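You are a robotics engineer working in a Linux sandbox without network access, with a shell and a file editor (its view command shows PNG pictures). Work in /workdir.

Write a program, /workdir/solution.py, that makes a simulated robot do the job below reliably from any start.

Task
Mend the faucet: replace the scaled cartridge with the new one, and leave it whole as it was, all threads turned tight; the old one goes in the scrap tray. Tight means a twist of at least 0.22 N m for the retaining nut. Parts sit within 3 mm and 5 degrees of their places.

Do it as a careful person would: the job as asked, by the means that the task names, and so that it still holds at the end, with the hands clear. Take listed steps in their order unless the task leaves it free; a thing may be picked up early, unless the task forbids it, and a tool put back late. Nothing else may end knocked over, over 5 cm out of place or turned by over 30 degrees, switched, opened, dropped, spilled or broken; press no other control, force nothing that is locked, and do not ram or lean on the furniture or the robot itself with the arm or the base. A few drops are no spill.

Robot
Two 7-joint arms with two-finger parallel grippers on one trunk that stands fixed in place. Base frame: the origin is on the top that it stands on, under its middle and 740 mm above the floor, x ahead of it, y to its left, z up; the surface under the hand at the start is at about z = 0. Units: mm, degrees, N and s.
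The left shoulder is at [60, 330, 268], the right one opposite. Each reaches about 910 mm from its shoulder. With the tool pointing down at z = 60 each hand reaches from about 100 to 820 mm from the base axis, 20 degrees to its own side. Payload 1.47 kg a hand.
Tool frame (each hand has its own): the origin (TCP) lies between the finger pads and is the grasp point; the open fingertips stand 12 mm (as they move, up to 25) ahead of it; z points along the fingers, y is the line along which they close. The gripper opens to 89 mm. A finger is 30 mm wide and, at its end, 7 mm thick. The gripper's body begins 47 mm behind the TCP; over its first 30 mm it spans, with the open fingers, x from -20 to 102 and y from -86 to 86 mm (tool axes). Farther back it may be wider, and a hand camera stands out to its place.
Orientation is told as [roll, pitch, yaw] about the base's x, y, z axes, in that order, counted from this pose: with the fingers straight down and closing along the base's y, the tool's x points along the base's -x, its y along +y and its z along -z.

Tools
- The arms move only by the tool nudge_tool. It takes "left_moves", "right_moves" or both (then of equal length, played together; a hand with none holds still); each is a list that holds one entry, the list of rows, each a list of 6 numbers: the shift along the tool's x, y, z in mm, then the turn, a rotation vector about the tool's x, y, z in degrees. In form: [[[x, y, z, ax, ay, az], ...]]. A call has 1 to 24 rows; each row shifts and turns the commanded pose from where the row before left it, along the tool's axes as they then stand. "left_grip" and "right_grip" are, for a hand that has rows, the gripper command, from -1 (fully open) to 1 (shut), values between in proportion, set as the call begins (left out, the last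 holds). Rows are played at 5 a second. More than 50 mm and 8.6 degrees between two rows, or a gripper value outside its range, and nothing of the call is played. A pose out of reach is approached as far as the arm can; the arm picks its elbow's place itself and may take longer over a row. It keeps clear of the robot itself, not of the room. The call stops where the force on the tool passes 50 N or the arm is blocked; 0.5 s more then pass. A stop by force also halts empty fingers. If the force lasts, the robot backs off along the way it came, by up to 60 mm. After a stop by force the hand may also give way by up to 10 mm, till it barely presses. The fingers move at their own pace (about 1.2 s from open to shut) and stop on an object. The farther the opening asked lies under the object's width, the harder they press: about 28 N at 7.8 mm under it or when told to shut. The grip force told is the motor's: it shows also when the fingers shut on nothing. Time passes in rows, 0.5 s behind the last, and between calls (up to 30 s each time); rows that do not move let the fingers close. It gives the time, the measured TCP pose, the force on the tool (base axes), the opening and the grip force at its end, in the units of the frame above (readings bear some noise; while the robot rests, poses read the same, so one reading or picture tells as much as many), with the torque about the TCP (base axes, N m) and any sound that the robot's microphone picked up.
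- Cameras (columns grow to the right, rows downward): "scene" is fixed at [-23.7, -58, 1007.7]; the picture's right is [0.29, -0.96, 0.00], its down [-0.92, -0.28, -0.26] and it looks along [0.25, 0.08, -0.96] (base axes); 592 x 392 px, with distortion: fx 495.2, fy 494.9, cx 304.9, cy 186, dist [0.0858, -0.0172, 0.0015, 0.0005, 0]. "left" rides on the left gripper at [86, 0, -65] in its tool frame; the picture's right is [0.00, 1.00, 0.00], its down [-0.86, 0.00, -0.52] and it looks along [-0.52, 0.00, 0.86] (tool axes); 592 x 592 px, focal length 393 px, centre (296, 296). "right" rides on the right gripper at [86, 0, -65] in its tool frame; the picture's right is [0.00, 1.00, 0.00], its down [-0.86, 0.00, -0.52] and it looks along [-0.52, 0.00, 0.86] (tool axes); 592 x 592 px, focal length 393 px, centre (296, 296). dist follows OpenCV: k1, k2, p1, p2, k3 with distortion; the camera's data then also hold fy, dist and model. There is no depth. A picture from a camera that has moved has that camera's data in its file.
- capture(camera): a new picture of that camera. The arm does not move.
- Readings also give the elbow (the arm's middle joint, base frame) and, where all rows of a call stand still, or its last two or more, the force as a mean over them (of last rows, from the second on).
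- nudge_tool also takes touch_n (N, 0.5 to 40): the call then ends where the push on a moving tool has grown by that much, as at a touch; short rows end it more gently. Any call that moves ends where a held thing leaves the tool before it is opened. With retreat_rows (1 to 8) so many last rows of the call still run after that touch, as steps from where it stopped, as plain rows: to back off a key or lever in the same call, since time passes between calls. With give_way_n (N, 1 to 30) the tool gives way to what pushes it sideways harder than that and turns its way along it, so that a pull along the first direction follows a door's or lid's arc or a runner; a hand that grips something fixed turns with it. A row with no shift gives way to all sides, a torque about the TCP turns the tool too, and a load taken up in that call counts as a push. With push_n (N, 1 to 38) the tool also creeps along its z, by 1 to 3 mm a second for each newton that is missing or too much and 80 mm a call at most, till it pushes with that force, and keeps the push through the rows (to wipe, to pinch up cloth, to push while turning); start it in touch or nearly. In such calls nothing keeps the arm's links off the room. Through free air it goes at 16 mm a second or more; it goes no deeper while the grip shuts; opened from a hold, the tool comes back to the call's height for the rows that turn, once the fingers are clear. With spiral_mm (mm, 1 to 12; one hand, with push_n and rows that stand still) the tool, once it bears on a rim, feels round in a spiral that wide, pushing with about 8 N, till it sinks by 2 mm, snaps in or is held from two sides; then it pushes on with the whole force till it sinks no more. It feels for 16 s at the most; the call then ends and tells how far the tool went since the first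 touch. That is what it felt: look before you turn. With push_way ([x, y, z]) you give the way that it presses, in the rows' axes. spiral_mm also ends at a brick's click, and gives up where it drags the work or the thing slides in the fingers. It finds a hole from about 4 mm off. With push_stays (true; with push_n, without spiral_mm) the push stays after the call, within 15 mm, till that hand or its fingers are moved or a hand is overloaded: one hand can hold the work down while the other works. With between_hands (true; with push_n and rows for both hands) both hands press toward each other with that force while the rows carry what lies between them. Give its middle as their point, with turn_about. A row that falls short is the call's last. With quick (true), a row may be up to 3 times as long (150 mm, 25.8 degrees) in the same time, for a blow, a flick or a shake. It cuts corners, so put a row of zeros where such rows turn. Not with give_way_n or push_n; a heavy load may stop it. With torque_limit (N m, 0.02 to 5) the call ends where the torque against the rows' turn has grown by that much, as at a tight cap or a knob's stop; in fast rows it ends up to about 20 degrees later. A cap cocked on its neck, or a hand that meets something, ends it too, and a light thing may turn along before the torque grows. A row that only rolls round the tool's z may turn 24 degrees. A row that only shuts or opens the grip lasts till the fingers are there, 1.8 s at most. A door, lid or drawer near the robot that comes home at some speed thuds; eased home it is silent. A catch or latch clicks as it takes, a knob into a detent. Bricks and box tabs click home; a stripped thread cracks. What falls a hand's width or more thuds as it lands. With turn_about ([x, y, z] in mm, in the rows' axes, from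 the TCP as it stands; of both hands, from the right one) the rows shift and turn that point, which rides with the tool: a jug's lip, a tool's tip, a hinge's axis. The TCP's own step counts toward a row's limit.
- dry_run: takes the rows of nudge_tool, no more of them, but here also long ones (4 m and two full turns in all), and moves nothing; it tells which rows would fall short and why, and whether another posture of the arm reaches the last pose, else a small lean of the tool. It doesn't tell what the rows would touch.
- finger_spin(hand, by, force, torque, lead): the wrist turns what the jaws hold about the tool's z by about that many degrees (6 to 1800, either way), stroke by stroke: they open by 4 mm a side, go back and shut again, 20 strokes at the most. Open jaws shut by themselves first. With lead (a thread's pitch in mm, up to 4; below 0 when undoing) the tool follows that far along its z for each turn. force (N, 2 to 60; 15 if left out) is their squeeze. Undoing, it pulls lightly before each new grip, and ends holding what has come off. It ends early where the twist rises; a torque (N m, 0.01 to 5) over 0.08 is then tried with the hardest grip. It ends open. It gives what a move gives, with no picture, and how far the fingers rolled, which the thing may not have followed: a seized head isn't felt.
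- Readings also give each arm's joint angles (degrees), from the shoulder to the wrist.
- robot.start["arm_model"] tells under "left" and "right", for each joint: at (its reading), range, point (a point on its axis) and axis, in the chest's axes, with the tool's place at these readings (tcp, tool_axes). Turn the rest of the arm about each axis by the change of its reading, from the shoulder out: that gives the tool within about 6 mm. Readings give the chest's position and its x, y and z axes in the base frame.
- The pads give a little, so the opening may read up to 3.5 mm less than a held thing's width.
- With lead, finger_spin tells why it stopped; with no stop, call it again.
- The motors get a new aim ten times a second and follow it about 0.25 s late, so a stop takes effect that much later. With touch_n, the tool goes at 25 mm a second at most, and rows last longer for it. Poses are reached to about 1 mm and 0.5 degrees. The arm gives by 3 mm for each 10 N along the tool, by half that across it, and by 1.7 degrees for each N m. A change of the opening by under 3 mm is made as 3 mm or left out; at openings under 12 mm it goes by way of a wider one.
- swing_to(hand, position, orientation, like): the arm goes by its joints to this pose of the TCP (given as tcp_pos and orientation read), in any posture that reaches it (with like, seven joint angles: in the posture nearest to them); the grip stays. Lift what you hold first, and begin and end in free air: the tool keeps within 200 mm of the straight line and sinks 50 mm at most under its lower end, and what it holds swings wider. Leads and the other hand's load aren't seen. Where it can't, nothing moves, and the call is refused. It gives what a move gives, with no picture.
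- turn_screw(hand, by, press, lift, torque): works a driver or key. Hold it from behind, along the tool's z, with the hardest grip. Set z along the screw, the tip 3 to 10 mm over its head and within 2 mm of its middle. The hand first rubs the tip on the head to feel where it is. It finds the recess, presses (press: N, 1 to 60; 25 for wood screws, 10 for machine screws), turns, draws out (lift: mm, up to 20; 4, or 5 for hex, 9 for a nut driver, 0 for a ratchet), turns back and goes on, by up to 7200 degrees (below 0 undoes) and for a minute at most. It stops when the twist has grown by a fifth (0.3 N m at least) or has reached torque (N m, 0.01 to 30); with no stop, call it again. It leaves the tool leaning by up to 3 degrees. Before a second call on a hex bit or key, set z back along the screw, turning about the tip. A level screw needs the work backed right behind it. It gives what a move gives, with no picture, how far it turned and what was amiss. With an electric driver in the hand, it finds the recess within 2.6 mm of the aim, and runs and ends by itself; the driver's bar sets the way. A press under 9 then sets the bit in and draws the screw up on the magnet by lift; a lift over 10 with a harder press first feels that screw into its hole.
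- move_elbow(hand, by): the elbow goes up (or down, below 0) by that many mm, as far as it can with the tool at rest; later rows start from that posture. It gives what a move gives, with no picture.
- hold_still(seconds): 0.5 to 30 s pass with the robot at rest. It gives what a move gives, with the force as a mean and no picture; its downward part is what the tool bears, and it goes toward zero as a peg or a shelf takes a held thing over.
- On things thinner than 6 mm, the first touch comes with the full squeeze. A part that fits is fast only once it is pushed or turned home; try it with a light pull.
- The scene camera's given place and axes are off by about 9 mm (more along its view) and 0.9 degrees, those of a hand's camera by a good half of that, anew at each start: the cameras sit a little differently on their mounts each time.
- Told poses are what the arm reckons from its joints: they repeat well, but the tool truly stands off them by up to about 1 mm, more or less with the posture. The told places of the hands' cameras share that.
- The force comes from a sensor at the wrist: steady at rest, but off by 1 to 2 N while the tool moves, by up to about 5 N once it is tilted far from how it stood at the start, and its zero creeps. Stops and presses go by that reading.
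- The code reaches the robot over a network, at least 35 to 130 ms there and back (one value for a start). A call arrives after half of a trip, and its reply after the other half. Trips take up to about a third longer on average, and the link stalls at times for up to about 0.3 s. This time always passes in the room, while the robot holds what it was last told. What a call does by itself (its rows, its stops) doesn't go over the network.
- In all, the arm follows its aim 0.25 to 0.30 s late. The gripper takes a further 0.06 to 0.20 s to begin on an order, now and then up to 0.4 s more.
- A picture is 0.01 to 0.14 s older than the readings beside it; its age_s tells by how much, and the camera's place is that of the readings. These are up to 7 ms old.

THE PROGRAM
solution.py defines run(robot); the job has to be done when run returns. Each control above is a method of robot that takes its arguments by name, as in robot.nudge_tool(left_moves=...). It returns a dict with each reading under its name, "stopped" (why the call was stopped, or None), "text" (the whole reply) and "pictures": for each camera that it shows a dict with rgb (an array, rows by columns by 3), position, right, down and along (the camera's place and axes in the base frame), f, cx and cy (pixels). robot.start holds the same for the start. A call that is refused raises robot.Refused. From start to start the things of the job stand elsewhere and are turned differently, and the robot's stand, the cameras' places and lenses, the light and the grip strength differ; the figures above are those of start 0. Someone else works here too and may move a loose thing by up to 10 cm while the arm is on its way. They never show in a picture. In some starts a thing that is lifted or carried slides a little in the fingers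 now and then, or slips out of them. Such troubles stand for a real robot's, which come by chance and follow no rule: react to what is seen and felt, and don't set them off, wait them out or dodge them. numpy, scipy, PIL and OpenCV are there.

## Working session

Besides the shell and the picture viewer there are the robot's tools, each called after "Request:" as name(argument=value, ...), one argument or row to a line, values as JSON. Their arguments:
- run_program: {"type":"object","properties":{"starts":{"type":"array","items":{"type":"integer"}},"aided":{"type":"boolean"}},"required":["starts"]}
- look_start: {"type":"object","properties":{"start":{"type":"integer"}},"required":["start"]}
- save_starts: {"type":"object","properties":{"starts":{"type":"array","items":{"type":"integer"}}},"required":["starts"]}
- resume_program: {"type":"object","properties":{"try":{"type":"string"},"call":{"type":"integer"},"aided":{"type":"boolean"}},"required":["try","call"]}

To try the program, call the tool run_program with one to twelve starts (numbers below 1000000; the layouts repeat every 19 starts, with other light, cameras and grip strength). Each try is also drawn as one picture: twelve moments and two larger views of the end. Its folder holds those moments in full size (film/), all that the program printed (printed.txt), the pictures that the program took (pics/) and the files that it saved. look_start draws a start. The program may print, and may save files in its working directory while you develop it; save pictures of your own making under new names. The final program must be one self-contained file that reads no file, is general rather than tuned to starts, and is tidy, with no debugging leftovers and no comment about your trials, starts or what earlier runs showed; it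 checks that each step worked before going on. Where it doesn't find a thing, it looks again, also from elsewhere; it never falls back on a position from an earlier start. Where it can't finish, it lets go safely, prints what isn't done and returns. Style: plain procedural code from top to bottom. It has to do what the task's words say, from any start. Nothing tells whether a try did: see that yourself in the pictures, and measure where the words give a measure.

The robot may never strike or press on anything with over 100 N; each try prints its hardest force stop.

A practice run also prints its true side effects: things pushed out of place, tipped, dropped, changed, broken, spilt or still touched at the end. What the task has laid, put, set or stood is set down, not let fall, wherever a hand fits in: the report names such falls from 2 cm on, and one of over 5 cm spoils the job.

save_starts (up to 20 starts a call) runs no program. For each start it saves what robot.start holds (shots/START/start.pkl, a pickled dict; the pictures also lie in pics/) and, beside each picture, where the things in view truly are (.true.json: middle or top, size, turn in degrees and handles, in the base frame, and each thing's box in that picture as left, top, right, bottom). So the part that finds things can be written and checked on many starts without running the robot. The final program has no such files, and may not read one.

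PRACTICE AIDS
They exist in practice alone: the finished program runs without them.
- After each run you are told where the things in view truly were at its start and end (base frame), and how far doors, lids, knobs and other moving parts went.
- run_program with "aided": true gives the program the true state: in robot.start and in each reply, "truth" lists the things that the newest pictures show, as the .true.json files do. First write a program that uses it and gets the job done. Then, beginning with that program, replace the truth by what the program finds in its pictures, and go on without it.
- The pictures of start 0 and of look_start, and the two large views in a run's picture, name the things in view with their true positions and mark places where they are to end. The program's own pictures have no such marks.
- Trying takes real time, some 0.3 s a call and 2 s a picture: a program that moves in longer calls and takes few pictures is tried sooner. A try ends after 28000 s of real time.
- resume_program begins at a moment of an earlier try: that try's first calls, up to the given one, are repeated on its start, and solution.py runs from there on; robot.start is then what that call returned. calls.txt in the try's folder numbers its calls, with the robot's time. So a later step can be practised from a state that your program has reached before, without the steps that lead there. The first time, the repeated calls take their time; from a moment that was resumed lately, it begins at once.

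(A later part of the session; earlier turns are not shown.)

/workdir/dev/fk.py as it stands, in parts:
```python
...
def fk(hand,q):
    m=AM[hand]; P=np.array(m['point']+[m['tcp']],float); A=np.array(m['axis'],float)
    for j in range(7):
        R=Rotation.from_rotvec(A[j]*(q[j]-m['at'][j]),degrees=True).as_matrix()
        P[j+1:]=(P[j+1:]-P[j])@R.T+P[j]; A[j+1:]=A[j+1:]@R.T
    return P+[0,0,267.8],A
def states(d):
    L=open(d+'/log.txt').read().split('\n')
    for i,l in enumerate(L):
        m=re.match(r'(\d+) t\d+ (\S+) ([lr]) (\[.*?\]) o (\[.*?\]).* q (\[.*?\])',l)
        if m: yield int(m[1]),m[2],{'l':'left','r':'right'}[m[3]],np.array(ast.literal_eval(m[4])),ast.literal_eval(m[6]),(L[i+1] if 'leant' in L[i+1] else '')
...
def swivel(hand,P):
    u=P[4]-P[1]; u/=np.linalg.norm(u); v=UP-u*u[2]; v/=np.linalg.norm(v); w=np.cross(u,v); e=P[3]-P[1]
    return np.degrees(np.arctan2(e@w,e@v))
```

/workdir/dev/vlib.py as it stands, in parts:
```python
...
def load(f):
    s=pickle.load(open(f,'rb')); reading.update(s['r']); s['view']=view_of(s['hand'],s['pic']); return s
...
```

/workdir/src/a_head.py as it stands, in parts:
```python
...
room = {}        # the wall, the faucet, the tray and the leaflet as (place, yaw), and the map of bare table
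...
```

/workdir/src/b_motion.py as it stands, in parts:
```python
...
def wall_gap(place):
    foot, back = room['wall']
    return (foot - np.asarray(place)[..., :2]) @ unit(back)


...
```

```bash
cd /workdir && tail -n 90 runs/033_start167/log.txt | grep -v "stops so far\|hardest" | cut -c1-215 | head -70
```

```text
491 t754 let_go_safely/bear_down l [217.0, 1.2, 299.0] o [-0.5, 60.0, 119.6] F [-1.1, -2.4, 0.5] Tz 0.32 w 31.9 q [39, -65, 42, 170, 82, 17, -48] {'push_n': 5}
492 t756 let_go_safely/bear_down l [216.4, 0.9, 292.5] o [-0.4, 60.0, 119.6] F [-1.2, -2.1, 1.0] Tz 0.31 w 31.9 q [39, -64, 43, 170, 85, 16, -50] {'push_n': 5}
493 t758 let_go_safely/bear_down l [216.9, 1.1, 286.5] o [-0.4, 60.0, 119.7] F [-1.1, -2.4, 0.9] Tz 0.34 w 31.9 q [42, -61, 42, 171, 87, 12, -53] {'push_n': 5}
494 t759 let_go_safely/bear_down l [216.8, 1.3, 279.0] o [-0.4, 60.0, 119.6] F [-1.2, -2.5, 0.9] Tz 0.34 w 31.9 q [45, -57, 41, 170, 92, 8, -57] {'push_n': 5}
495 t761 let_go_safely/bear_down l [217.0, 1.3, 275.4] o [-0.4, 60.0, 119.6] F [-0.8, -2.4, 0.6] Tz 0.28 w 31.9 q [45, -56, 41, 170, 95, 7, -60] {'push_n': 5}
496 t762 let_go_safely/bear_down l [217.0, 1.2, 269.9] o [-0.4, 60.0, 119.6] F [-1.2, -2.5, 1.2] Tz 0.34 w 31.9 q [45, -55, 42, 169, 100, 6, -65] {'push_n': 5}
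497 t764 let_go_safely/bear_down l [217.2, 1.4, 266.3] o [-0.4, 60.0, 119.7] F [-1.2, -1.9, 1.2] Tz 0.3 w 31.9 q [44, -54, 43, 169, 103, 6, -67] {'push_n': 5}
498 t765 let_go_safely/bear_down l [217.0, 1.2, 261.7] o [-0.4, 60.0, 119.7] F [-1.4, -2.4, 0.5] Tz 0.34 w 31.9 q [43, -54, 44, 169, 107, 7, -71] {'push_n': 5}
499 t767 let_go_safely/bear_down l [217.0, 1.3, 256.9] o [-0.4, 60.0, 119.6] F [-1.3, -2.5, 0.9] Tz 0.35 w 31.9 q [43, -53, 44, 168, 111, 6, -75] {'push_n': 5}
500 t768 let_go_safely/bear_down l [217.3, 1.3, 253.4] o [-0.4, 60.0, 119.6] F [-1.0, -2.3, 0.9] Tz 0.3 w 31.9 q [42, -53, 45, 168, 114, 6, -78] {'push_n': 5}
501 t770 let_go_safely/bear_down l [216.9, 1.3, 248.6] o [-0.4, 60.0, 119.6] F [-1.2, -2.0, 0.9] Tz 0.31 w 31.9 q [41, -52, 46, 168, 118, 7, -81] {'push_n': 5}
502 t771 let_go_safely/bear_down l [217.0, 1.1, 244.3] o [-0.4, 60.0, 119.7] F [-1.3, -2.3, 1.1] Tz 0.34 w 31.9 q [41, -52, 46, 167, 121, 7, -84] {'push_n': 5}
503 t773 let_go_safely/bear_down l [217.0, 1.3, 239.7] o [-0.3, 60.0, 119.7] F [-1.1, -2.4, 0.6] Tz 0.32 w 31.9 q [40, -51, 47, 167, 124, 7, -87] {'push_n': 5}
504 t774 let_go_safely/bear_down l [217.5, 1.5, 234.6] o [-0.4, 60.0, 119.6] F [-1.1, -2.6, 1.4] Tz 0.33 w 31.9 q [39, -51, 48, 167, 127, 8, -90] {'push_n': 5}
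505 t776 let_go_safely/bear_down l [217.0, 1.2, 230.6] o [-0.4, 60.0, 119.6] F [-1.3, -2.3, 0.8] Tz 0.34 w 31.9 q [38, -51, 49, 167, 129, 9, -91] {'push_n': 5}
506 t777 let_go_safely/bear_down l [217.3, 1.3, 226.0] o [-0.4, 60.0, 119.6] F [-1.3, -2.6, 0.8] Tz 0.35 w 31.9 q [37, -51, 50, 167, 131, 9, -94] {'push_n': 5}
507 t778 let_go_safely/release/set_jaws l [217.3, 1.3, 226.1] o [-0.4, 60.0, 119.6] F [-1.3, -2.5, 0.8] Tz 0.35 w 53.7 q [37, -51, 50, 167, 131, 9, -94] {'grip': -0.19}
   >> heard: thud
508 t780 let_go_safely/release l [195.2, 39.1, 251.1] o [-0.4, 60.1, 119.6] F [-1.5, -2.5, 0.7] Tz 0.36 w 53.7 q [68, -53, 27, 170, 126, -12, -94] 
509 t781 let_go_safely/retire/travel l [195.2, 38.9, 251.3] o [-0.4, 60.1, 119.6] F [-1.2, -2.6, 0.8] Tz 0.33 w 53.7 q [68, -53, 28, 170, 126, -12, -94] {'by': 200}
   >> left hand out of reach, approached as far as the arm can: row 1
510 t783 let_go_safely/retire/travel l [217.4, 62.9, 318.3] o [0.1, 40.2, 125.6] F [-0.6, -2.1, 0.6] Tz 0.19 w 53.7 q [103, -41, -14, 141, 138, -51, -126] 
511 t784 let_go_safely/retire/travel l [217.1, 62.7, 317.9] o [0.0, 40.1, 125.7] F [-0.7, -1.5, -0.2] Tz 0.17 w 53.7 q [94, -39, -10, 139, 145, -48, -133] {'by': 200}
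   >> left hand out of reach, approached as far as the arm can: row 1
512 t785 let_go_safely/retire/travel l [246.0, 94.5, 407.3] o [0.0, 13.5, 133.3] F [-0.4, -0.8, -0.5] Tz 0.04 w 53.7 q [110, -20, -38, 101, 161, -83, -153] 
513 t787 let_go_safely/retire/travel l [246.0, 94.5, 406.8] o [0.0, 13.4, 133.3] F [-0.4, -0.9, -0.1] Tz 0.05 w 53.7 q [90, -16, -26, 100, 168, -81, -162] {'by': 200}
   >> left hand out of reach, approached as far as the arm can: row 1
514 t788 let_go_safely/retire/travel l [256.9, 106.2, 438.0] o [0.0, 3.5, 136.6] F [-0.4, -0.3, -0.3] Tz 0.02 w 53.7 q [89, -5, -35, 86, 176, -94, -170] 
   >> left hand out of reach, approached as far as the arm can: row 2 (row 2: joint 5, 6 at its end (1 is at the shoulder); short by 14.0 mm and 4.0 degrees)
515 t789 let_go_safely/retire/travel l [256.0, 106.6, 438.3] o [0.2, 3.7, 136.2] F [-0.3, -0.4, -0.8] Tz 0.02 w 53.7 q [94, -6, -40, 86, 175, -94, -169] 
   >> left hand out of reach, approached as far as the arm can: row 2 (row 2: joint 5, 6 at its end (1 is at the shoulder); short by 13.0 mm and 4.0 degrees)
516    dry let_go_safely/retire/back_out left hand would fall short: row 1, 2 (row 1: joint 5, 6 at its end (1 is at the shoulder); short by 26.0 mm and 0.0 degrees; another posture of the ar
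517    dry let_go_safely/retire/back_out left hand would fall short: row 1, 2 (row 1: joint 5, 6 at its end (1 is at the shoulder); short by 26.0 mm and 0.0 degrees; another posture of the ar
518    dry let_go_safely/retire/back_out left hand would fall short: row 1, 2 (row 1: joint 5, 6 at its end (1 is at the shoulder); short by 26.0 mm and 0.0 degrees; another posture of the ar
519    dry let_go_safely/retire/back_out left hand would fall short: row 1, 2 (row 1: joint 5, 6 at its end (1 is at the shoulder); short by 26.0 mm and 0.0 degrees; another posture of the ar
520    dry let_go_safely/retire/back_out left hand would fall short: row 1, 2 (row 1: joint 5, 6 at its end (1 is at the shoulder); short by 26.0 mm and 0.0 degrees; another posture of the ar
521    dry let_go_safely/retire/back_out left hand would fall short: row 1, 2 (row 1: joint 5, 6 at its end (1 is at the shoulder); short by 26.0 mm and 0.0 degrees; another posture of the ar
522    dry let_go_safely/retire/back_out left hand would fall short: row 1, 2 (row 1: joint 5, 6 at its end (1 is at the shoulder); short by 26.0 mm and 0.0 degrees; another posture of the ar
523    dry let_go_safely/retire/back_out left hand would fall short: row 1 (row 1: joint 5, 6 at its end (1 is at the shoulder); short by 32.0 mm and 0.0 degrees; another posture of the arm r
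524    dry let_go_safely/retire/back_out left hand would fall short: row 1 (row 1: joint 5, 6 at its end (1 is at the shoulder); short by 32.0 mm and 0.0 degrees; another posture of the arm r
525    dry let_go_safely/retire/back_out left hand would fall short: row 1, 2 (row 1: joint 5, 6 at its end (1 is at the shoulder); short by 26.0 mm and 0.0 degrees; another posture of the ar
526    dry let_go_safely/retire/back_out left hand would fall short: row 1 (row 1: joint 5, 6 at its end (1 is at the shoulder); short by 32.0 mm and 0.0 degrees; another posture of the arm r
527    dry let_go_safely/retire/back_out left hand would fall short: row 1 (row 1: joint 5, 6 at its end (1 is at the shoulder); short by 32.0 mm and 0.0 degrees; another posture of the arm r
528    dry let_go_safely/retire/back_out left hand would fall short: row 1, 2 (row 1: joint 5, 6 at its end (1 is at the shoulder); short by 26.0 mm and 0.0 degrees; another posture of the ar
529    dry let_go_safely/retire/back_out left hand would fall short: row 1, 2 (row 1: joint 5, 6 at its end (1 is at the shoulder); short by 26.0 mm and 0.0 degrees; another posture of the ar
530    dry let_go_safely/retire/back_out left hand would fall short: row 1 (row 1: joint 5, 6 at its end (1 is at the shoulder); short by 31.0 mm and 0.0 degrees; another posture of the arm r
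531    dry let_go_safely/retire/back_out left hand would fall short: row 1, 2 (row 1: joint 5, 6 at its end (1 is at the shoulder); short by 26.0 mm and 0.0 degrees; another posture of the ar
532    dry let_go_safely/retire/back_out left hand would fall short: row 1, 2 (row 1: joint 5, 6 at its end (1 is at the shoulder); short by 26.0 mm and 0.0 degrees; another posture of the ar
533    dry let_go_safely/retire/back_out left hand would fall short: row 1 (row 1: joint 5, 6 at its end (1 is at the shoulder); short by 31.0 mm and 0.0 degrees; another posture of the arm r
534    dry let_go_safely/retire/back_out left hand would fall short: row 1 (row 1: joint 5, 6 at its end (1 is at the shoulder); short by 30.0 mm and 0.0 degrees; another posture of the arm r
535    dry let_go_safely/retire/back_out left hand would fall short: row 1 (row 1: joint 5, 6, 7 at its end (1 is at the shoulder); short by 21.0 mm and 0.0 degrees; another posture of the ar
536    dry let_go_safely/retire/back_out left hand would fall short: row 1 (row 1: joint 5, 6 at its end (1 is at the shoulder); short by 21.0 mm and 0.0 degrees; another posture of the arm r
537    dry let_go_safely/retire/back_out left hand would fall short: row 1 (row 1: joint 5, 6 at its end (1 is at the shoulder); short by 21.0 mm and 0.0 degrees; another posture of the arm r
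538    dry let_go_safely/retire/back_out left hand would fall short: row 1 (row 1: joint 5, 6 at its end (1 is at the shoulder); short by 21.0 mm and 0.0 degrees; another posture of the arm r
539    dry let_go_safely/retire/back_out left hand would fall short: row 1 (row 1: joint 5, 6 at its end (1 is at the shoulder); short by 21.0 mm and 0.0 degrees; another posture of the arm r
540 t793 let_go_safely/retire l [255.9, 106.5, 438.2] o [0.2, 3.6, 136.1] F [-0.1, -0.5, -0.9] Tz 0.02 w 53.7 q [94, -6, -40, 86, 175, -94, -169] 
541 t794 let_go_safely/retire l [255.9, 106.5, 438.2] o [0.2, 3.6, 136.1] F [-0.2, -0.4, -1.0] Tz 0.02 w 53.7 q [94, -6, -40, 86, 175, -94, -169] 
   >> left hand out of reach, approached as far as the arm can: row 1 (row 1: joint 5, 6 at its end (1 is at the shoulder); short by 41.0 mm and 2.0 degrees)
542 t795 let_go_safely/retire l [255.0, 106.8, 440.2] o [-0.2, 4.1, 136.1] F [-0.3, -0.5, -0.9] Tz 0.02 w 53.7 q [94, -6, -39, 86, 174, -94, -169] 
   >> left hand out of reach, approached as far as the arm can: row 1 (row 1: joint 5, 6 at its end (1 is at the shoulder); short by 41.0 mm and 2.0 degrees)
REFUSED swing_to it found no way there; nothing moved
```

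```bash
cd /workdir && L=runs/033_start163/log.txt; n=$(grep -n "TUMBLE dome" $L | tail -1 | cut -d: -f1); tail -n +$((n-12)) $L | grep -v "stops so far\|hardest\|snap" | cut -c1-200 | awk '/dry/{c++; if(c%12!=1) next} {print}' | head -75
```

```text
753 t1366 take/hover_over/travel l [255.2, 87.9, 517.2] o [-0.1, -0.1, 169.3] F [0.3, 0.5, 0.7] Tz -0.01 w 66.1 q [53, -20, -1, 87, 0, 112, 41] {'grip': -0.49}
754 t1368 take/hover_over/travel l [291.0, 23.6, 403.2] o [0.0, -0.4, 140.1] F [0.4, 0.4, 0.4] Tz 0.0 w 66.1 q [57, -16, -3, 104, 0, 91, 14] {'grip': -0.49}
755 t1370 take/hover_over/travel l [325.9, -41.3, 286.2] o [0.2, -0.2, 111.0] F [0.3, -0.1, 0.1] Tz 0.01 w 66.1 q [59, -4, -4, 111, 0, 72, -14] {'grip': -0.49}
756 t1371 take/hover_over/travel l [362.2, -108.0, 168.6] o [-0.2, 0.0, 81.8] F [0.0, 0.3, 0.0] Tz 0.02 w 66.1 q [62, 15, -7, 108, 2, 56, -44] {'grip': -0.49}
757 t1372 take/hover_over/travel l [388.8, -158.1, 78.7] o [-0.1, 0.0, 60.0] F [0.6, 0.1, 0.5] Tz 0.0 w 66.1 q [57, 32, -2, 98, 1, 49, -64] {'grip': -0.49}
   ## sight True [('dome', [389.1, -158.2], 0, 0.0, 1)]   cpu 0.0
758 t1373 take/grasp/settle l [389.1, -158.2, 67.6] o [-0.1, 0.1, 60.0] F [0.3, 0.3, -0.1] Tz 0.0 w 66.1 q [57, 33, -1, 98, 1, 48, -64] 
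759 t1375 grasp/ease_to/glide l [388.9, -157.7, 47.9] o [-0.1, 0.0, 60.0] F [0.3, 0.4, -0.2] Tz 0.0 w 66.1 q [57, 35, -1, 98, 1, 45, -64] {'touch_n': 8}
760 t1376 grasp/ease_to/glide l [389.1, -157.8, 28.7] o [-0.1, 0.1, 60.0] F [0.5, 0.1, -0.2] Tz 0.01 w 66.1 q [57, 37, -1, 99, 1, 43, -64] {'touch_n': 8}
761 t1378 take/grasp/set_jaws l [389.1, -157.7, 29.0] o [-0.1, 0.0, 60.1] F [0.3, 0.2, -0.2] Tz -0.01 w 45.5 q [57, 37, -1, 99, 1, 43, -64] {'grip': 1.0}
   ## grasp True [('dome', [389.1, -158.2], 0, 0.0, 1)]   cpu 0.0
762 t1380 take/lift l [389.4, -158.2, 41.0] o [-0.1, 0.1, 60.1] F [0.2, 0.1, -0.4] Tz -0.01 w 45.5 q [57, 36, -1, 98, 1, 45, -64] 
   ## TUMBLE dome ['shift_part', 'take', 'lift'] [ 389. -158.   42.]
763 t1381 take/lift l [389.2, -157.8, 48.4] o [-0.1, 0.0, 60.1] F [0.3, 0.2, -0.3] Tz 0.0 w 59.6 q [57, 35, -1, 98, 1, 45, -64] {'grip': -0.33}
764 t1383  l [389.2, -158.2, 108.5] o [-0.1, 0.0, 60.1] F [0.3, 0.5, -0.2] Tz 0.0 w 44.8 q [56, 29, 0, 96, 0, 53, -64] {'grip': -0.01}
765    dry e/hover_over/search/views_round/in_reach right hand would fall short: row 7, 8, 9, 10, 11 (row 7: the arm would meet the other arm; short by 19.0 mm and 2.0 degrees; no clear posture reache
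777    dry e/hover_over/search/views_round/in_reach right hand would fall short: row 8, 9, 10, 11, 12 (row 8: the arm would meet the other arm; short by 19.0 mm and 3.0 degrees; no clear posture reach
789    dry e/hover_over/search/views_round/in_reach right hand would fall short: row 16, 17, 18, 19 (row 16: the arm would meet the other arm; short by 4.0 mm and 1.0 degrees; no clear posture reaches
801    dry e/hover_over/search/views_round/in_reach right hand would fall short: row 7, 8, 9, 10, 11 (row 7: the arm would meet the other arm; short by 5.0 mm and 1.0 degrees; no clear posture reaches
813    dry e/hover_over/search/views_round/in_reach right hand would fall short: row 8, 9, 10, 11, 12 (row 8: the arm would meet the other arm; short by 36.0 mm and 8.0 degrees; no clear posture reach
825    dry e/hover_over/search/views_round/in_reach right hand would fall short: row 9, 10 (row 9: the arm would meet the other arm; short by 41.0 mm and 3.0 degrees; no clear posture reaches the last
837    dry e/hover_over/search/views_round/in_reach right hand would fall short: row 9, 10 (row 9: the arm would meet the other arm; short by 41.0 mm and 5.0 degrees; no clear posture reaches the last
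849    dry e/hover_over/search/views_round/in_reach right hand would fall short: row 11, 12 (row 11: the arm would meet the other arm; short by 42.0 mm and 8.0 degrees; no clear posture reaches the la
861 t1396 search/views_round/travel l [363.3, -202.2, 183.8] o [-0.1, 0.0, 60.0] F [0.3, 0.6, -0.6] Tz -0.01 w 88.7 q [61, 29, -1, 83, 0, 66, -60] {'grip': -1.0}
862 t1397 search/views_round/travel l [355.8, -216.8, 209.0] o [-0.1, 0.0, 60.1] F [0.1, 0.3, -0.1] Tz -0.01 w 88.7 q [62, 31, -1, 77, 0, 71, -58] {'grip': -1.0}
866 t1399 search/views_round/travel l [376.4, -211.3, 209.1] o [-0.1, 0.1, 80.8] F [0.1, 0.2, -0.3] Tz 0.01 w 88.7 q [62, 32, -4, 75, 2, 72, -40] {'grip': -1.0}
867 t1400 search/views_round/travel l [405.7, -203.4, 209.2] o [-0.1, 0.0, 108.6] F [0.2, 0.1, -0.1] Tz -0.01 w 88.7 q [62, 34, -8, 72, 5, 73, -17] {'grip': -1.0}
868 t1402 search/views_round/travel l [434.0, -195.0, 209.8] o [-0.1, 0.0, 136.4] F [0.4, 0.5, 0.4] Tz -0.01 w 88.7 q [64, 37, -15, 68, 9, 75, 6] {'grip': -1.0}
869 t1403 search/views_round/travel l [448.1, -191.2, 209.5] o [-0.1, -0.1, 150.2] F [0.2, 0.4, -0.1] Tz -0.01 w 88.7 q [64, 39, -17, 65, 11, 76, 18] {'grip': -1.0}
873 t1405 search/views_round/travel l [437.5, -181.8, 211.6] o [-0.1, 3.0, 170.9] F [0.3, 0.3, -0.2] Tz -0.02 w 88.7 q [69, 34, -21, 75, 10, 70, 39] {'grip': -1.0}
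874 t1406 search/views_round/travel l [423.2, -168.2, 215.0] o [0.1, 7.0, -160.8] F [0.4, 0.2, -0.3] Tz -0.01 w 88.7 q [76, 30, -27, 81, 7, 68, 69] {'grip': -1.0}
875 t1408 search/views_round/travel l [407.9, -155.8, 217.4] o [0.1, 11.1, -132.8] F [-0.2, 0.1, -0.3] Tz -0.02 w 88.7 q [84, 32, -35, 81, 7, 73, 98] {'grip': -1.0}
876 t1409 search/views_round/travel l [394.2, -142.1, 220.7] o [0.1, 14.9, -104.8] F [0.2, 0.3, -0.3] Tz 0.0 w 88.7 q [85, 36, -38, 75, 9, 84, 124] {'grip': -1.0}
877 t1410 search/views_round/travel l [393.8, -142.2, 220.2] o [0.0, 14.9, -104.9] F [0.2, 0.2, -0.4] Tz 0.0 w 88.7 q [85, 36, -38, 75, 9, 84, 124] {'grip': -1.0}
   ## best_score 0.57    cpu 0.0
   ## find True [('dome', [389.8, -157.8], 0, 0.0, 1)]   cpu 0.3
880 t1412 choose_grip/retire/travel l [353.1, -65.6, 288.7] o [0.1, 10.4, -124.6] F [0.5, 0.1, -0.3] Tz 0.01 w 88.7 q [95, 7, -40, 99, -5, 78, 112] 
881 t1414 choose_grip/retire/travel l [300.4, 35.5, 380.6] o [0.4, 4.2, -149.9] F [0.4, 0.3, -0.4] Tz -0.01 w 88.7 q [100, -24, -35, 110, -18, 90, 97] 
882 t1415 choose_grip/retire/travel l [300.1, 34.6, 380.4] o [0.2, 4.3, -149.9] F [0.3, 0.1, -0.4] Tz 0.0 w 88.7 q [90, -22, -28, 110, -14, 89, 94] {'by': 200}
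   >> left hand out of reach, approached as far as the arm can: row 1
883 t1417 choose_grip/retire/travel l [260.3, 110.3, 449.0] o [0.2, 0.0, -167.7] F [0.3, 0.1, -0.3] Tz -0.01 w 88.7 q [90, -34, -25, 106, -14, 104, 78] 
884 t1418 hover_over/choose_grip/retire l [260.4, 110.2, 448.7] o [0.0, 0.0, -167.7] F [0.0, 0.2, -0.3] Tz -0.01 w 88.7 q [79, -32, -19, 107, -10, 103, 73] {'by': 200}
   >> left hand out of reach, approached as far as the arm can: row 1
885 t1419 hover_over/choose_grip/retire l [260.4, 110.3, 448.9] o [0.0, 0.0, -167.7] F [0.1, 0.3, -0.2] Tz -0.01 w 88.7 q [79, -32, -19, 107, -10, 103, 73] 
886 t1420 hover_over/choose_grip/retire l [260.5, 110.2, 448.7] o [0.0, 0.0, -167.7] F [0.4, 0.2, -0.2] Tz -0.01 w 88.7 q [64, -30, -10, 107, -5, 102, 66] {'by': 200}
   >> left hand out of reach, approached as far as the arm can: row 1
887 t1421 hover_over/choose_grip/retire l [231.0, 134.3, 599.3] o [0.0, 0.0, -168.7] F [0.3, 0.2, -0.7] Tz -0.01 w 88.7 q [62, -15, -8, 64, -3, 130, 63] 
888 t1422 hover_over/choose_grip/retire l [231.2, 134.3, 599.3] o [-0.1, -0.1, -168.7] F [0.2, 0.3, -0.4] Tz -0.01 w 88.7 q [51, -14, -1, 64, 0, 130, 60] 
891 t1426 take/hover_over/travel l [256.2, 88.0, 517.6] o [0.1, -0.1, 169.3] F [0.1, 0.4, 0.4] Tz -0.01 w 65.5 q [54, -20, -2, 87, 0, 112, 41] {'grip': -0.49}
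892 t1427 take/hover_over/travel l [291.8, 23.7, 404.1] o [-0.2, 0.1, 140.3] F [-0.2, 0.0, -0.3] Tz -0.01 w 65.5 q [58, -16, -4, 104, -1, 91, 14] {'grip': -0.49}
893 t1428 take/hover_over/travel l [327.5, -42.3, 287.5] o [0.0, 0.1, 111.1] F [0.3, 0.2, 0.0] Tz -0.01 w 65.5 q [60, -3, -5, 111, 0, 72, -14] {'grip': -0.49}
894 t1430 take/hover_over/travel l [363.9, -108.2, 169.8] o [-0.1, 0.1, 81.8] F [0.4, 0.4, 0.0] Tz 0.0 w 65.5 q [61, 15, -7, 107, 2, 57, -44] {'grip': -0.49}
895 t1431 take/hover_over/travel l [391.1, -158.8, 80.2] o [0.1, 0.0, 59.8] F [0.3, 0.2, -0.2] Tz -0.01 w 65.5 q [57, 32, -2, 97, 1, 50, -65] {'grip': -0.49}
   ## sight True [('dome', [389.8, -157.8], 0, 0.0, 1)]   cpu 0.0
896 t1432 take/grasp/settle l [389.9, -158.1, 68.3] o [-0.1, 0.1, 59.9] F [0.2, 0.1, -0.2] Tz 0.0 w 65.5 q [57, 33, -2, 98, 1, 48, -65] 
897 t1433 take/grasp/settle l [389.3, -158.4, 66.9] o [0.0, 0.1, 59.9] F [0.5, 0.2, -0.4] Tz 0.0 w 65.5 q [57, 33, -2, 98, 1, 48, -65] 
898 t1435 grasp/ease_to/glide l [389.8, -158.2, 47.7] o [0.0, 0.1, 59.9] F [0.5, 0.1, 0.1] Tz 0.0 w 65.5 q [57, 35, -1, 98, 1, 46, -65] {'touch_n': 8}
899 t1436 grasp/ease_to/glide l [389.8, -158.0, 28.4] o [0.0, 0.1, 59.9] F [0.1, 0.4, -0.5] Tz 0.0 w 65.5 q [57, 37, -1, 98, 1, 43, -65] {'touch_n': 8}
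900 t1438 take/grasp/set_jaws l [389.8, -158.0, 28.7] o [0.0, 0.1, 59.9] F [0.2, 0.5, -0.2] Tz 0.01 w 45.5 q [57, 37, -1, 98, 1, 43, -65] {'grip': 1.0}
   ## grasp True [('dome', [389.8, -157.8], 0, 0.0, 1)]   cpu 0.0
901 t1440 take/lift l [389.6, -157.8, 48.9] o [0.0, 0.1, 59.9] F [0.1, 0.4, -0.4] Tz -0.01 w 45.5 q [57, 35, -1, 98, 1, 46, -64] 
905    dry set_aside/stand/travel left hand would fall short: row 13, 14, 15, 16, 17, 18, 19 (row 13: the arm would meet the other arm; short by 53.0 mm and 3.0 degrees; another postur
908 t1452 set_aside/stand/travel l [382.9, -156.9, 123.6] o [0.0, 0.0, 59.9] F [0.1, 0.4, -0.6] Tz 0.0 w 45.5 q [58, 27, -2, 97, 1, 55, -64] 
909 t1454 set_aside/stand/travel l [330.2, -153.5, 172.5] o [0.0, 0.0, 61.3] F [0.3, 0.3, -0.4] Tz -0.01 w 45.5 q [61, 18, -1, 102, 0, 59, -58] 
910 t1455 set_aside/stand/travel l [252.2, -148.1, 192.8] o [-0.1, 0.0, 62.5] F [0.4, 0.3, -0.3] Tz -0.01 w 45.5 q [66, 10, 2, 110, 0, 59, -49] 
911 t1457 set_aside/stand/travel l [189.6, -143.6, 195.2] o [-0.1, 0.0, 62.9] F [0.4, 0.5, -0.5] Tz -0.01 w 45.5 q [69, 5, 5, 115, 0, 58, -41] 
   >> left hand out of reach, approached as far as the arm can: row 4 (row 4: the arm would meet the other arm; short by 16.0 mm and 0.0 degrees)
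912 t1458 set_aside/stand/travel l [188.9, -145.1, 195.8] o [-0.1, 0.0, 63.0] F [0.3, 0.4, -0.6] Tz 0.0 w 45.5 q [69, 6, 5, 115, 0, 58, -41] 
   >> left hand out of reach, approached as far as the arm can: row 2 (row 2: the arm would meet the other arm; short by 15.0 mm and 0.0 degrees)
914 t1460 retire/travel l [200.4, -103.7, 235.6] o [-0.1, 0.0, 65.7] F [0.2, 0.3, -0.5] Tz -0.01 w 45.5 q [67, -2, 4, 119, 0, 63, -42] 
915 t1461 retire/travel l [214.6, -50.7, 289.2] o [0.1, -0.2, 70.2] F [0.5, 0.6, -0.6] Tz -0.01 w 45.5 q [68, -12, 0, 120, 0, 72, -41] 
916 t1463 retire/travel l [230.0, 3.4, 342.9] o [0.2, -0.2, 75.4] F [0.2, 0.3, -0.3] Tz 0.0 w 45.5 q [65, -21, -2, 119, 0, 82, -41] 
917 t1464 retire/travel l [244.9, 57.2, 396.3] o [0.1, -0.1, 82.1] F [0.4, 0.4, -0.5] Tz -0.01 w 45.5 q [62, -26, -4, 114, -1, 92, -39] 
918 t1466 retire/travel l [259.5, 110.8, 450.0] o [0.0, 0.2, 90.5] F [0.4, 0.3, -0.6] Tz 0.0 w 45.5 q [59, -29, -7, 107, -3, 102, -37] 
919 t1467 retire/travel l [259.5, 110.8, 449.8] o [0.0, 0.1, 90.4] F [0.2, 0.2, -0.6] Tz 0.0 w 45.5 q [59, -29, -7, 107, -3, 102, -37] 
```

```bash
cd /workdir && L=runs/033_start167/log.txt; n=$(grep -n "## find True \[('nut'" $L | tail -1 | cut -d: -f1); tail -n +$((n)) $L | grep -v "stops so far\|hardest\|snap" | cut -c1-200 | awk '/dry/{c++; if(c%8!=1) next} {print}' | head -55
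```

```text
   ## find True [('nut', [5.1, 145.2], 41, 0.0, 1)]   cpu 1.1
409    dry over_over/choose_grip/best_grip/in_reach right hand would fall short: row 1, 2, 3, 4, 5, 6, 7, 8, 9, 10, 11 (row 1: the arm would meet the other arm; short by 9.0 mm and 8.0 degrees; anothe
418 t634 take/hover_over/travel r [-48.4, 145.5, 210.2] o [0.1, -0.1, -17.7] F [0.2, -0.4, 0.1] Tz 0.01 w 54.8 q [49, 7, 55, 114, -7, 61, -54] {'grip': -0.23}
   >> right hand out of reach, approached as far as the arm can: row 2 (row 2: the arm would meet the other arm; short by 33.0 mm and 0.0 degrees)
419 t636 take/hover_over/travel r [4.5, 145.0, 87.1] o [-0.1, 0.3, -18.7] F [0.1, -0.3, 0.4] Tz 0.01 w 54.8 q [50, 19, 47, 124, -20, 43, -50] {'grip': -0.23}
   ## sight True [('nut', [5.1, 145.2], 41, 0.0, 1)]   cpu 0.0
420 t637 take/grasp/settle r [4.7, 144.8, 75.3] o [-0.1, 0.2, -18.7] F [0.2, -0.7, 0.2] Tz 0.01 w 54.8 q [51, 21, 45, 125, -22, 42, -48] 
421 t639 grasp/ease_to/glide r [4.7, 145.2, 37.0] o [-0.1, 0.3, -18.7] F [0.2, -0.5, 0.7] Tz 0.0 w 54.8 q [55, 26, 41, 125, -28, 37, -44] {'touch_n': 8}
422 t642 take/grasp/set_jaws r [4.8, 145.0, 37.1] o [0.0, 0.3, -18.7] F [0.2, -0.7, 0.6] Tz 0.0 w 34.3 q [55, 26, 41, 125, -28, 37, -44] {'grip': 1.0}
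   ## grasp True [('nut', [5.1, 145.2], 41, 0.0, 1)]   cpu 0.0
423 t643 take/lift r [4.6, 144.8, 56.7] o [-0.1, 0.3, -18.7] F [0.0, -0.5, -0.3] Tz 0.0 w 34.3 q [53, 23, 43, 125, -25, 39, -46] 
426 t652 pass_over/travel r [201.8, -49.6, 413.5] o [-0.1, 0.2, -51.8] F [0.1, -0.2, -0.5] Tz 0.0 w 34.3 q [31, -31, 20, 112, 10, 97, -77] 
427 t658 pass_over/travel r [201.8, -222.2, 522.4] o [0.2, 59.7, -116.8] F [-1.8, 1.4, -0.6] Tz -0.28 w 34.3 q [7, -80, -12, 138, 37, 86, -51] 
428 t659 pass_over/travel r [193.3, -238.2, 522.0] o [-0.1, 59.7, -119.9] F [-1.9, 1.8, -0.4] Tz -0.33 w 34.3 q [5, -82, -14, 138, 35, 88, -50] 
429 t661 pass_over/glide r [193.7, -238.5, 522.0] o [88.0, 58.4, -7.5] F [-2.7, 2.5, 0.3] Tz -0.44 w 34.3 q [26, -92, -33, 154, 44, 74, -96] 
430 t664 pass_over/travel l [213.7, 86.3, 576.3] o [0.1, 16.5, 80.5] F [-0.8, -0.4, -0.6] Tz 0.04 w 53.2 q [48, -26, -1, 85, 13, 111, -47] {'grip': -0.19}
431 t665 pass_over/travel l [215.0, 43.2, 546.0] o [-0.1, 38.6, 100.0] F [-1.1, -0.9, -0.1] Tz 0.15 w 53.2 q [41, -46, 2, 115, 23, 78, -34] {'grip': -0.19}
432 t667 pass_over/travel l [217.1, 0.7, 514.9] o [-0.3, 59.8, 119.6] F [-0.7, -2.3, 0.4] Tz 0.27 w 53.2 q [34, -62, 17, 141, 34, 41, -21] {'grip': -0.19}
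433 t668 pass_over/travel l [216.8, 0.7, 515.3] o [-0.4, 59.9, 119.5] F [-0.9, -2.3, 0.7] Tz 0.29 w 53.2 q [34, -62, 17, 141, 34, 41, -21] {'grip': -0.19}
434 t669 pass_over/glide l [216.7, 0.9, 516.1] o [52.9, 54.5, 157.7] F [-1.3, -1.8, -0.2] Tz 0.27 w 53.2 q [48, -59, 4, 146, 53, 38, -24] 
435 t670 pass_over/glide l [217.1, 0.1, 515.4] o [85.2, 36.7, 173.3] F [-1.6, -1.9, 0.1] Tz 0.27 w 53.2 q [62, -59, -9, 150, 77, 36, -34] 
436 t672 pass_over/glide l [217.1, 0.1, 515.5] o [85.2, 36.7, 173.3] F [-1.4, -1.7, -0.5] Tz 0.24 w 53.2 q [51, -58, -5, 150, 81, 44, -35] {'by': 200}
   >> left hand out of reach, approached as far as the arm can: row 1
437 t673 pass_over/glide l [217.0, 0.2, 515.5] o [91.5, 31.6, 174.9] F [-1.8, -1.9, -0.5] Tz 0.29 w 53.2 q [54, -58, -8, 151, 88, 45, -38] 
438 t674 pass_over/glide r [201.7, -158.7, 520.5] o [87.6, 58.5, -7.8] F [-2.9, 2.8, -0.1] Tz -0.47 w 34.3 q [31, -89, -19, 159, 57, 62, -100] 
439 t676 pass_over/glide l [217.2, 0.2, 515.4] o [91.4, 31.6, 174.9] F [-1.4, -1.8, -0.3] Tz 0.23 w 53.2 q [39, -56, -1, 151, 93, 57, -38] {'by': 200}
   >> left hand out of reach, approached as far as the arm can: row 1
440 t677 pass_over/glide l [210.8, -68.1, 517.6] o [91.4, 31.6, 174.8] F [-1.3, -2.0, 0.3] Tz 0.22 w 53.2 q [41, -46, 7, 145, 104, 51, -44] 
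441 t678 pass_over/ease_to/glide l [208.8, -84.9, 518.0] o [91.5, 31.6, 174.9] F [-1.6, -1.8, -0.1] Tz 0.26 w 53.2 q [41, -43, 9, 143, 107, 49, -45] {'touch_n': 8}
442 t680 pass_over/ease_to/glide l [207.4, -102.2, 518.1] o [91.4, 31.6, 174.9] F [-1.4, -1.6, -0.5] Tz 0.22 w 53.2 q [41, -40, 12, 141, 109, 48, -47] {'touch_n': 8}
443 t681 pass_over/ease_to/glide l [206.7, -107.2, 517.9] o [91.5, 31.6, 174.9] F [-1.2, -1.6, -0.1] Tz 0.2 w 53.2 q [41, -40, 12, 140, 110, 47, -47] {'touch_n': 8}
444 t682 pass_over/set_jaws l [206.5, -107.1, 518.2] o [91.5, 31.5, 174.9] F [-2.0, -0.4, 0.8] Tz 0.08 w 31.9 q [41, -40, 12, 140, 110, 47, -47] {'grip': 1.0}
445 t684 pass_over/set_jaws r [201.7, -159.0, 520.4] o [87.5, 58.4, -7.9] F [-3.3, 2.9, 0.5] Tz -0.55 w 54.8 q [31, -89, -19, 159, 57, 62, -100] {'grip': -0.23}
446 t686 pass_over/glide r [193.5, -238.3, 522.1] o [87.7, 58.4, -7.8] F [-3.4, 2.9, 1.0] Tz -0.55 w 54.8 q [27, -92, -33, 153, 44, 74, -95] 
447 t687 pass_over/glide l [214.8, -20.3, 515.5] o [91.4, 31.6, 174.9] F [-1.5, -2.1, -0.1] Tz 0.23 w 31.9 q [40, -53, 1, 150, 96, 55, -40] 
448 t688 pass_over/glide l [216.8, 0.8, 515.2] o [91.4, 31.6, 174.9] F [-1.5, -1.8, -0.3] Tz 0.25 w 31.9 q [39, -57, -1, 152, 93, 57, -38] 
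449 t690 pass_over/glide l [217.0, 0.8, 515.6] o [62.7, 50.5, 163.2] F [-1.6, -2.2, -0.2] Tz 0.31 w 31.9 q [31, -60, 8, 145, 71, 53, -34] 
450 t691 pass_over/glide l [216.5, 0.9, 515.7] o [14.1, 60.3, 130.5] F [-1.3, -2.1, 0.5] Tz 0.31 w 31.9 q [22, -65, 19, 140, 53, 51, -31] 
451 t692 pass_over/glide l [217.3, 0.9, 515.5] o [-0.5, 60.0, 119.7] F [-1.0, -1.9, 0.5] Tz 0.28 w 31.9 q [20, -66, 22, 139, 49, 50, -32] 
452 t693 pass_over/glide r [193.5, -237.9, 522.2] o [87.5, 58.3, -7.9] F [-3.1, 3.0, 0.9] Tz -0.51 w 54.8 q [27, -92, -33, 153, 44, 74, -95] 
453 t695 pass_over/glide r [193.1, -238.2, 522.6] o [0.2, 59.9, -119.6] F [-1.7, 1.7, -0.1] Tz -0.3 w 54.8 q [5, -82, -14, 138, 35, 88, -50] 
454 t696 retire r [193.1, -238.2, 522.6] o [0.1, 59.9, -119.7] F [-1.9, 1.4, 0.0] Tz -0.3 w 54.8 q [5, -82, -14, 138, 35, 88, -50] 
455 t699 retire r [293.9, -445.2, 600.5] o [0.3, 0.1, 179.2] F [0.0, -0.6, 0.4] Tz 0.0 w 54.8 q [-15, -15, -6, 64, -2, 130, -22] 
456 t700 retire r [293.2, -445.9, 599.9] o [-0.2, 0.0, 179.3] F [0.3, -0.5, 0.3] Tz 0.0 w 54.8 q [-24, -14, -1, 64, 0, 130, -25] 
457 t703 let_go_safely/bear_down l [216.8, 0.7, 508.2] o [-0.4, 60.0, 119.7] F [-0.9, -2.0, 0.6] Tz 0.27 w 31.9 q [20, -67, 23, 141, 50, 49, -32] {'push_n': 5}
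458 t705 let_go_safely/bear_down l [217.4, 0.8, 501.6] o [-0.4, 60.0, 119.7] F [-1.2, -2.0, 0.6] Tz 0.3 w 31.9 q [20, -67, 23, 142, 50, 48, -32] {'push_n': 5}
459 t706 let_go_safely/bear_down l [216.8, 0.8, 494.6] o [-0.4, 60.0, 119.7] F [-1.1, -2.2, 0.9] Tz 0.3 w 31.9 q [21, -68, 23, 143, 51, 48, -32] {'push_n': 5}
460 t708 let_go_safely/bear_down l [217.1, 0.7, 488.6] o [-0.4, 60.0, 119.7] F [-1.6, -2.5, 0.8] Tz 0.38 w 31.9 q [21, -68, 24, 144, 51, 47, -33] {'push_n': 5}
461 t709 let_go_safely/bear_down l [217.4, 0.8, 480.1] o [-0.4, 60.0, 119.7] F [-1.0, -2.1, 0.6] Tz 0.29 w 31.9 q [22, -69, 24, 146, 52, 46, -33] {'push_n': 5}
462 t711 let_go_safely/bear_down l [216.7, 0.8, 471.9] o [-0.4, 60.0, 119.7] F [-0.9, -2.2, 0.4] Tz 0.28 w 31.9 q [22, -69, 25, 147, 52, 45, -33] {'push_n': 5}
463 t712 let_go_safely/bear_down l [217.0, 0.8, 463.3] o [-0.4, 60.0, 119.7] F [-0.8, -2.5, 0.9] Tz 0.28 w 31.9 q [23, -70, 25, 149, 53, 44, -34] {'push_n': 5}
464 t714 let_go_safely/bear_down l [217.0, 0.5, 458.3] o [-0.4, 60.0, 119.7] F [-0.5, -2.4, 0.9] Tz 0.25 w 31.9 q [23, -70, 26, 149, 54, 44, -34] {'push_n': 5}
465 t715 let_go_safely/bear_down l [217.1, 0.7, 453.1] o [-0.4, 60.0, 119.7] F [-1.0, -2.3, 0.9] Tz 0.3 w 31.9 q [24, -70, 26, 150, 54, 43, -34] {'push_n': 5}
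466 t717 let_go_safely/bear_down l [217.2, 0.5, 446.7] o [-0.4, 60.0, 119.7] F [-1.4, -2.3, 0.5] Tz 0.34 w 31.9 q [24, -71, 26, 151, 55, 42, -34] {'push_n': 5}
467 t718 let_go_safely/bear_down l [217.3, 0.8, 439.6] o [-0.4, 60.0, 119.7] F [-1.0, -2.6, 1.0] Tz 0.32 w 31.9 q [25, -71, 27, 152, 55, 41, -35] {'push_n': 5}
```

```bash
cd /workdir && cat dev/fk.py | head -40; cat dev/ed.py; cat dev/chaos.py dev/t1.py; python3 - <<'E'
import pickle
s=pickle.load(open('/workdir/shots/0/start.pkl','rb'))
m=s['arm_model']['left']; print(m['range']); print(m['point'], m['tcp'], m['at'])
E
```

```text
exec(open('/workdir/dev/vlib.py').read())
import re,ast
AM=pickle.load(open('/workdir/shots/0/start.pkl','rb'))['arm_model']
def fk(hand,q):
    m=AM[hand]; P=np.array(m['point']+[m['tcp']],float); A=np.array(m['axis'],float)
    for j in range(7):
        R=Rotation.from_rotvec(A[j]*(q[j]-m['at'][j]),degrees=True).as_matrix()
        P[j+1:]=(P[j+1:]-P[j])@R.T+P[j]; A[j+1:]=A[j+1:]@R.T
    return P+[0,0,267.8],A
def states(d):
    L=open(d+'/log.txt').read().split('\n')
    for i,l in enumerate(L):
        m=re.match(r'(\d+) t\d+ (\S+) ([lr]) (\[.*?\]) o (\[.*?\]).* q (\[.*?\])',l)
        if m: yield int(m[1]),m[2],{'l':'left','r':'right'}[m[3]],np.array(ast.literal_eval(m[4])),ast.literal_eval(m[6]),(L[i+1] if 'leant' in L[i+1] else '')
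def wall_of(d):
    s=pickle.load(open(sorted(glob.glob(d+'/p*.pkl'))[-1],'rb')); r=s['room']
    n=45*round(wrap(r['faucet'][1]+70)/45); rows,cols=np.nonzero(r['bare']>12)
    dep=(MAP_CORNER+MAP_CELL*np.c_[cols,rows])@unit(n)
    return n,r['faucet'][0]@unit(n),np.percentile(dep,[99,99.9,100])+12
def swivel(hand,P):
    u=P[4]-P[1]; u/=np.linalg.norm(u); v=UP-u*u[2]; v/=np.linalg.norm(v); w=np.cross(u,v); e=P[3]-P[1]
    return np.degrees(np.arctan2(e@w,e@v))
def sub(f,a,b,c=1):
    s=open(f).read(); assert a in s,(f,a); open(f,'w').write(s.replace(a,b) if c==0 else s.replace(a,b,c))
def between(f,a,b,new):
    s=open(f).read(); i=s.index(a); j=s.index(b,i+1) if b else len(s); open(f,'w').write(s[:i]+new+s[j:])
A,B,C,D,E=['/workdir/src/'+n for n in ('a_head.py','b_motion.py','c_see.py','d_room.py','e_job.py')]

# practice only: lets parts fall on purpose
_lift = lift
_rng = []
_done = set()
def lift(hand):
    _lift(hand)
    part, grip = held[hand]
    if not _rng: _rng.append(np.random.default_rng(int(abs(mounting['left']).sum() * 1e6)))
    rng = _rng[0]
    if part['name'] in _done or part['name'] not in TUMBLE: return
    _done.add(part['name'])
    places = grid(room['faucet'][0], 300, 20); places = places[(bare(places) > 60) & (places[:, 0] > 150)]
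    balls = np.r_[hand_balls(FULLY_OPEN), load_balls(part, grip)]
    for _ in range(3000):
        place = places[rng.integers(len(places))]; heading = outward(hand, place) + rng.uniform(-100, 100); tilt = rng.choice(TILTS)
        stop = np.r_[place, 105 + max(0, tilt - 90) * 3.5], heading, tilt
        if clearance(balls, stop[0], tool_axes(heading, tilt), obstacles()) > 25 and 250 < elbow_room(hand, stop) < 560 and in_reach(hand, [stop]):
            travel(hand, (stop[0] + 100 * UP, heading, tilt)); go(hand, [stop])
            log('   ## TUMBLE', part['name'], stop)
            set_jaws(hand, FULLY_OPEN)
    log('   ## NO TUMBLE')
TUMBLE = ('lever', 'dome', 'nut', 'old cartridge', 'new cartridge'); TILTS = (70, 90, 110)
[[-175.0, 175.0], [-116.0, 118.0], [-175.0, 175.0], [-3.0, 181.0], [-175.0, 175.0], [-95.0, 178.0], [-175.0, 175.0]]
[[60.0, 330.0, 0.0], [60.0, 330.0, 0.0], [-10.4, 424.5, 268.3], [29.2, 396.6, 288.5], [306.6, 186.1, 334.1], [306.6, 186.1, 334.1], [365.9, 138.7, 237.1]] [366.0, 138.7, 87.3] [53.34, -23.71, -16.62, 118.07, -6.66, 84.8, -141.38]
```

```bash
cd /workdir && cat > /tmp/w.py <<'E'
exec(open('/workdir/dev/fk.py').read())
for d in sorted(glob.glob('runs/03[23]_start*')):
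    s=pickle.load(open(sorted(glob.glob(d+'/p*.pkl'))[-1],'rb')); room.update(s['room'])
    out={}
    for n,st,h,p,q,le in states(d):
        P,_=fk(h,q); g=wall_gap(P[3])
        k=(h[0],'pass' if 'pass_over' in st else 'other')
        if g<out.get(k,(999,))[0]: out[k]=(round(g),n)
    print(d[-3:],int(d[-3:])%19,round(room['wall'][1]),[round(wall_gap(np.array([60,330*x]))) for x in (1,-1)],out)
d='runs/033_start162'; s=pickle.load(open(sorted(glob.glob(d+'/p*.pkl'))[-1],'rb')); room.update(s['room'])
for n,st,h,p,q,le in states(d):
    if 516<n<538 and h=='left': P,_=fk(h,q); print(n,round(wall_gap(P[3])),P[3].round(),P[4].round(),round(swivel(h,P)),le[:50])
E
python3 /tmp/w.py
```

```text
159 7 404 [275, 738] {('r', 'other'): (599, 433), ('l', 'other'): (130, 246)}
151 18 361 [616, 627] {('r', 'other'): (642, 40), ('l', 'other'): (499, 235)}
154 2 314 [731, 260] {('r', 'other'): (154, 230), ('l', 'other'): (606, 142)}
156 4 360 [628, 623] {('r', 'other'): (416, 444), ('l', 'other'): (604, 4)}
160 8 404 [273, 735] {('r', 'other'): (629, 489), ('l', 'other'): (159, 464)}
161 9 404 [266, 728] {('r', 'other'): (522, 601), ('l', 'other'): (191, 507)}
162 10 404 [273, 736] {('r', 'other'): (605, 547), ('l', 'other'): (160, 532), ('r', 'pass'): (641, 856), ('l', 'pass'): (128, 525)}
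163 11 404 [276, 739] {('r', 'other'): (474, 509), ('l', 'other'): (173, 883)}
164 12 358 [635, 612] {('r', 'other'): (616, 1), ('l', 'other'): (631, 70)}
165 13 361 [620, 631] {('r', 'other'): (383, 457), ('l', 'other'): (583, 195)}
166 14 408 [260, 747] {('r', 'other'): (690, 356), ('l', 'other'): (148, 268)}
167 15 406 [266, 741] {('r', 'other'): (584, 292), ('l', 'other'): (128, 510), ('r', 'pass'): (841, 426), ('l', 'pass'): (189, 435)}
168 16 360 [617, 612] {('r', 'other'): (484, 300), ('l', 'other'): (446, 506)}
517 277 [  4. 382. 555.] [158. 165. 784.] 7 
518 254 [-30. 448. 526.] [124. 168. 672.] 10 
519 222 [-23. 488. 506.] [145. 181. 529.] -1 
520 222 [-23. 488. 506.] [145. 181. 529.] -1 
521 207 [  3. 482. 517.] [179. 185. 452.] -11 
522 207 [  3. 482. 517.] [179. 185. 452.] -11 
523 139 [ 73. 508. 506.] [201. 197. 405.] -28    >> the left forearm leant on something, up to 2
524 140 [ 78. 502. 510.] [231. 204. 405.] -31 
525 128 [ 82. 515. 500.] [234. 213. 408.] -35    >> the left forearm leant on something, up to 1
526 131 [ 80. 514. 501.] [218. 206. 404.] -32 
527 193 [ 18. 488. 516.] [190. 188. 454.] -15    >> the left forearm leant on something, up to 1
531 193 [ 18. 488. 516.] [190. 188. 454.] -15 
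532 160 [ 35. 517. 498.] [180. 202. 556.] -24 
533 194 [  4. 500. 505.] [172. 196. 556.] -14 
534 213 [ 18. 459. 533.] [193. 182. 660.] -13 
535 213 [ 18. 459. 533.] [192. 184. 666.] -14 
536 226 [ 30. 428. 547.] [217. 174. 702.] -13 
537 226 [ 30. 428. 547.] [217. 174. 702.] -13 
```

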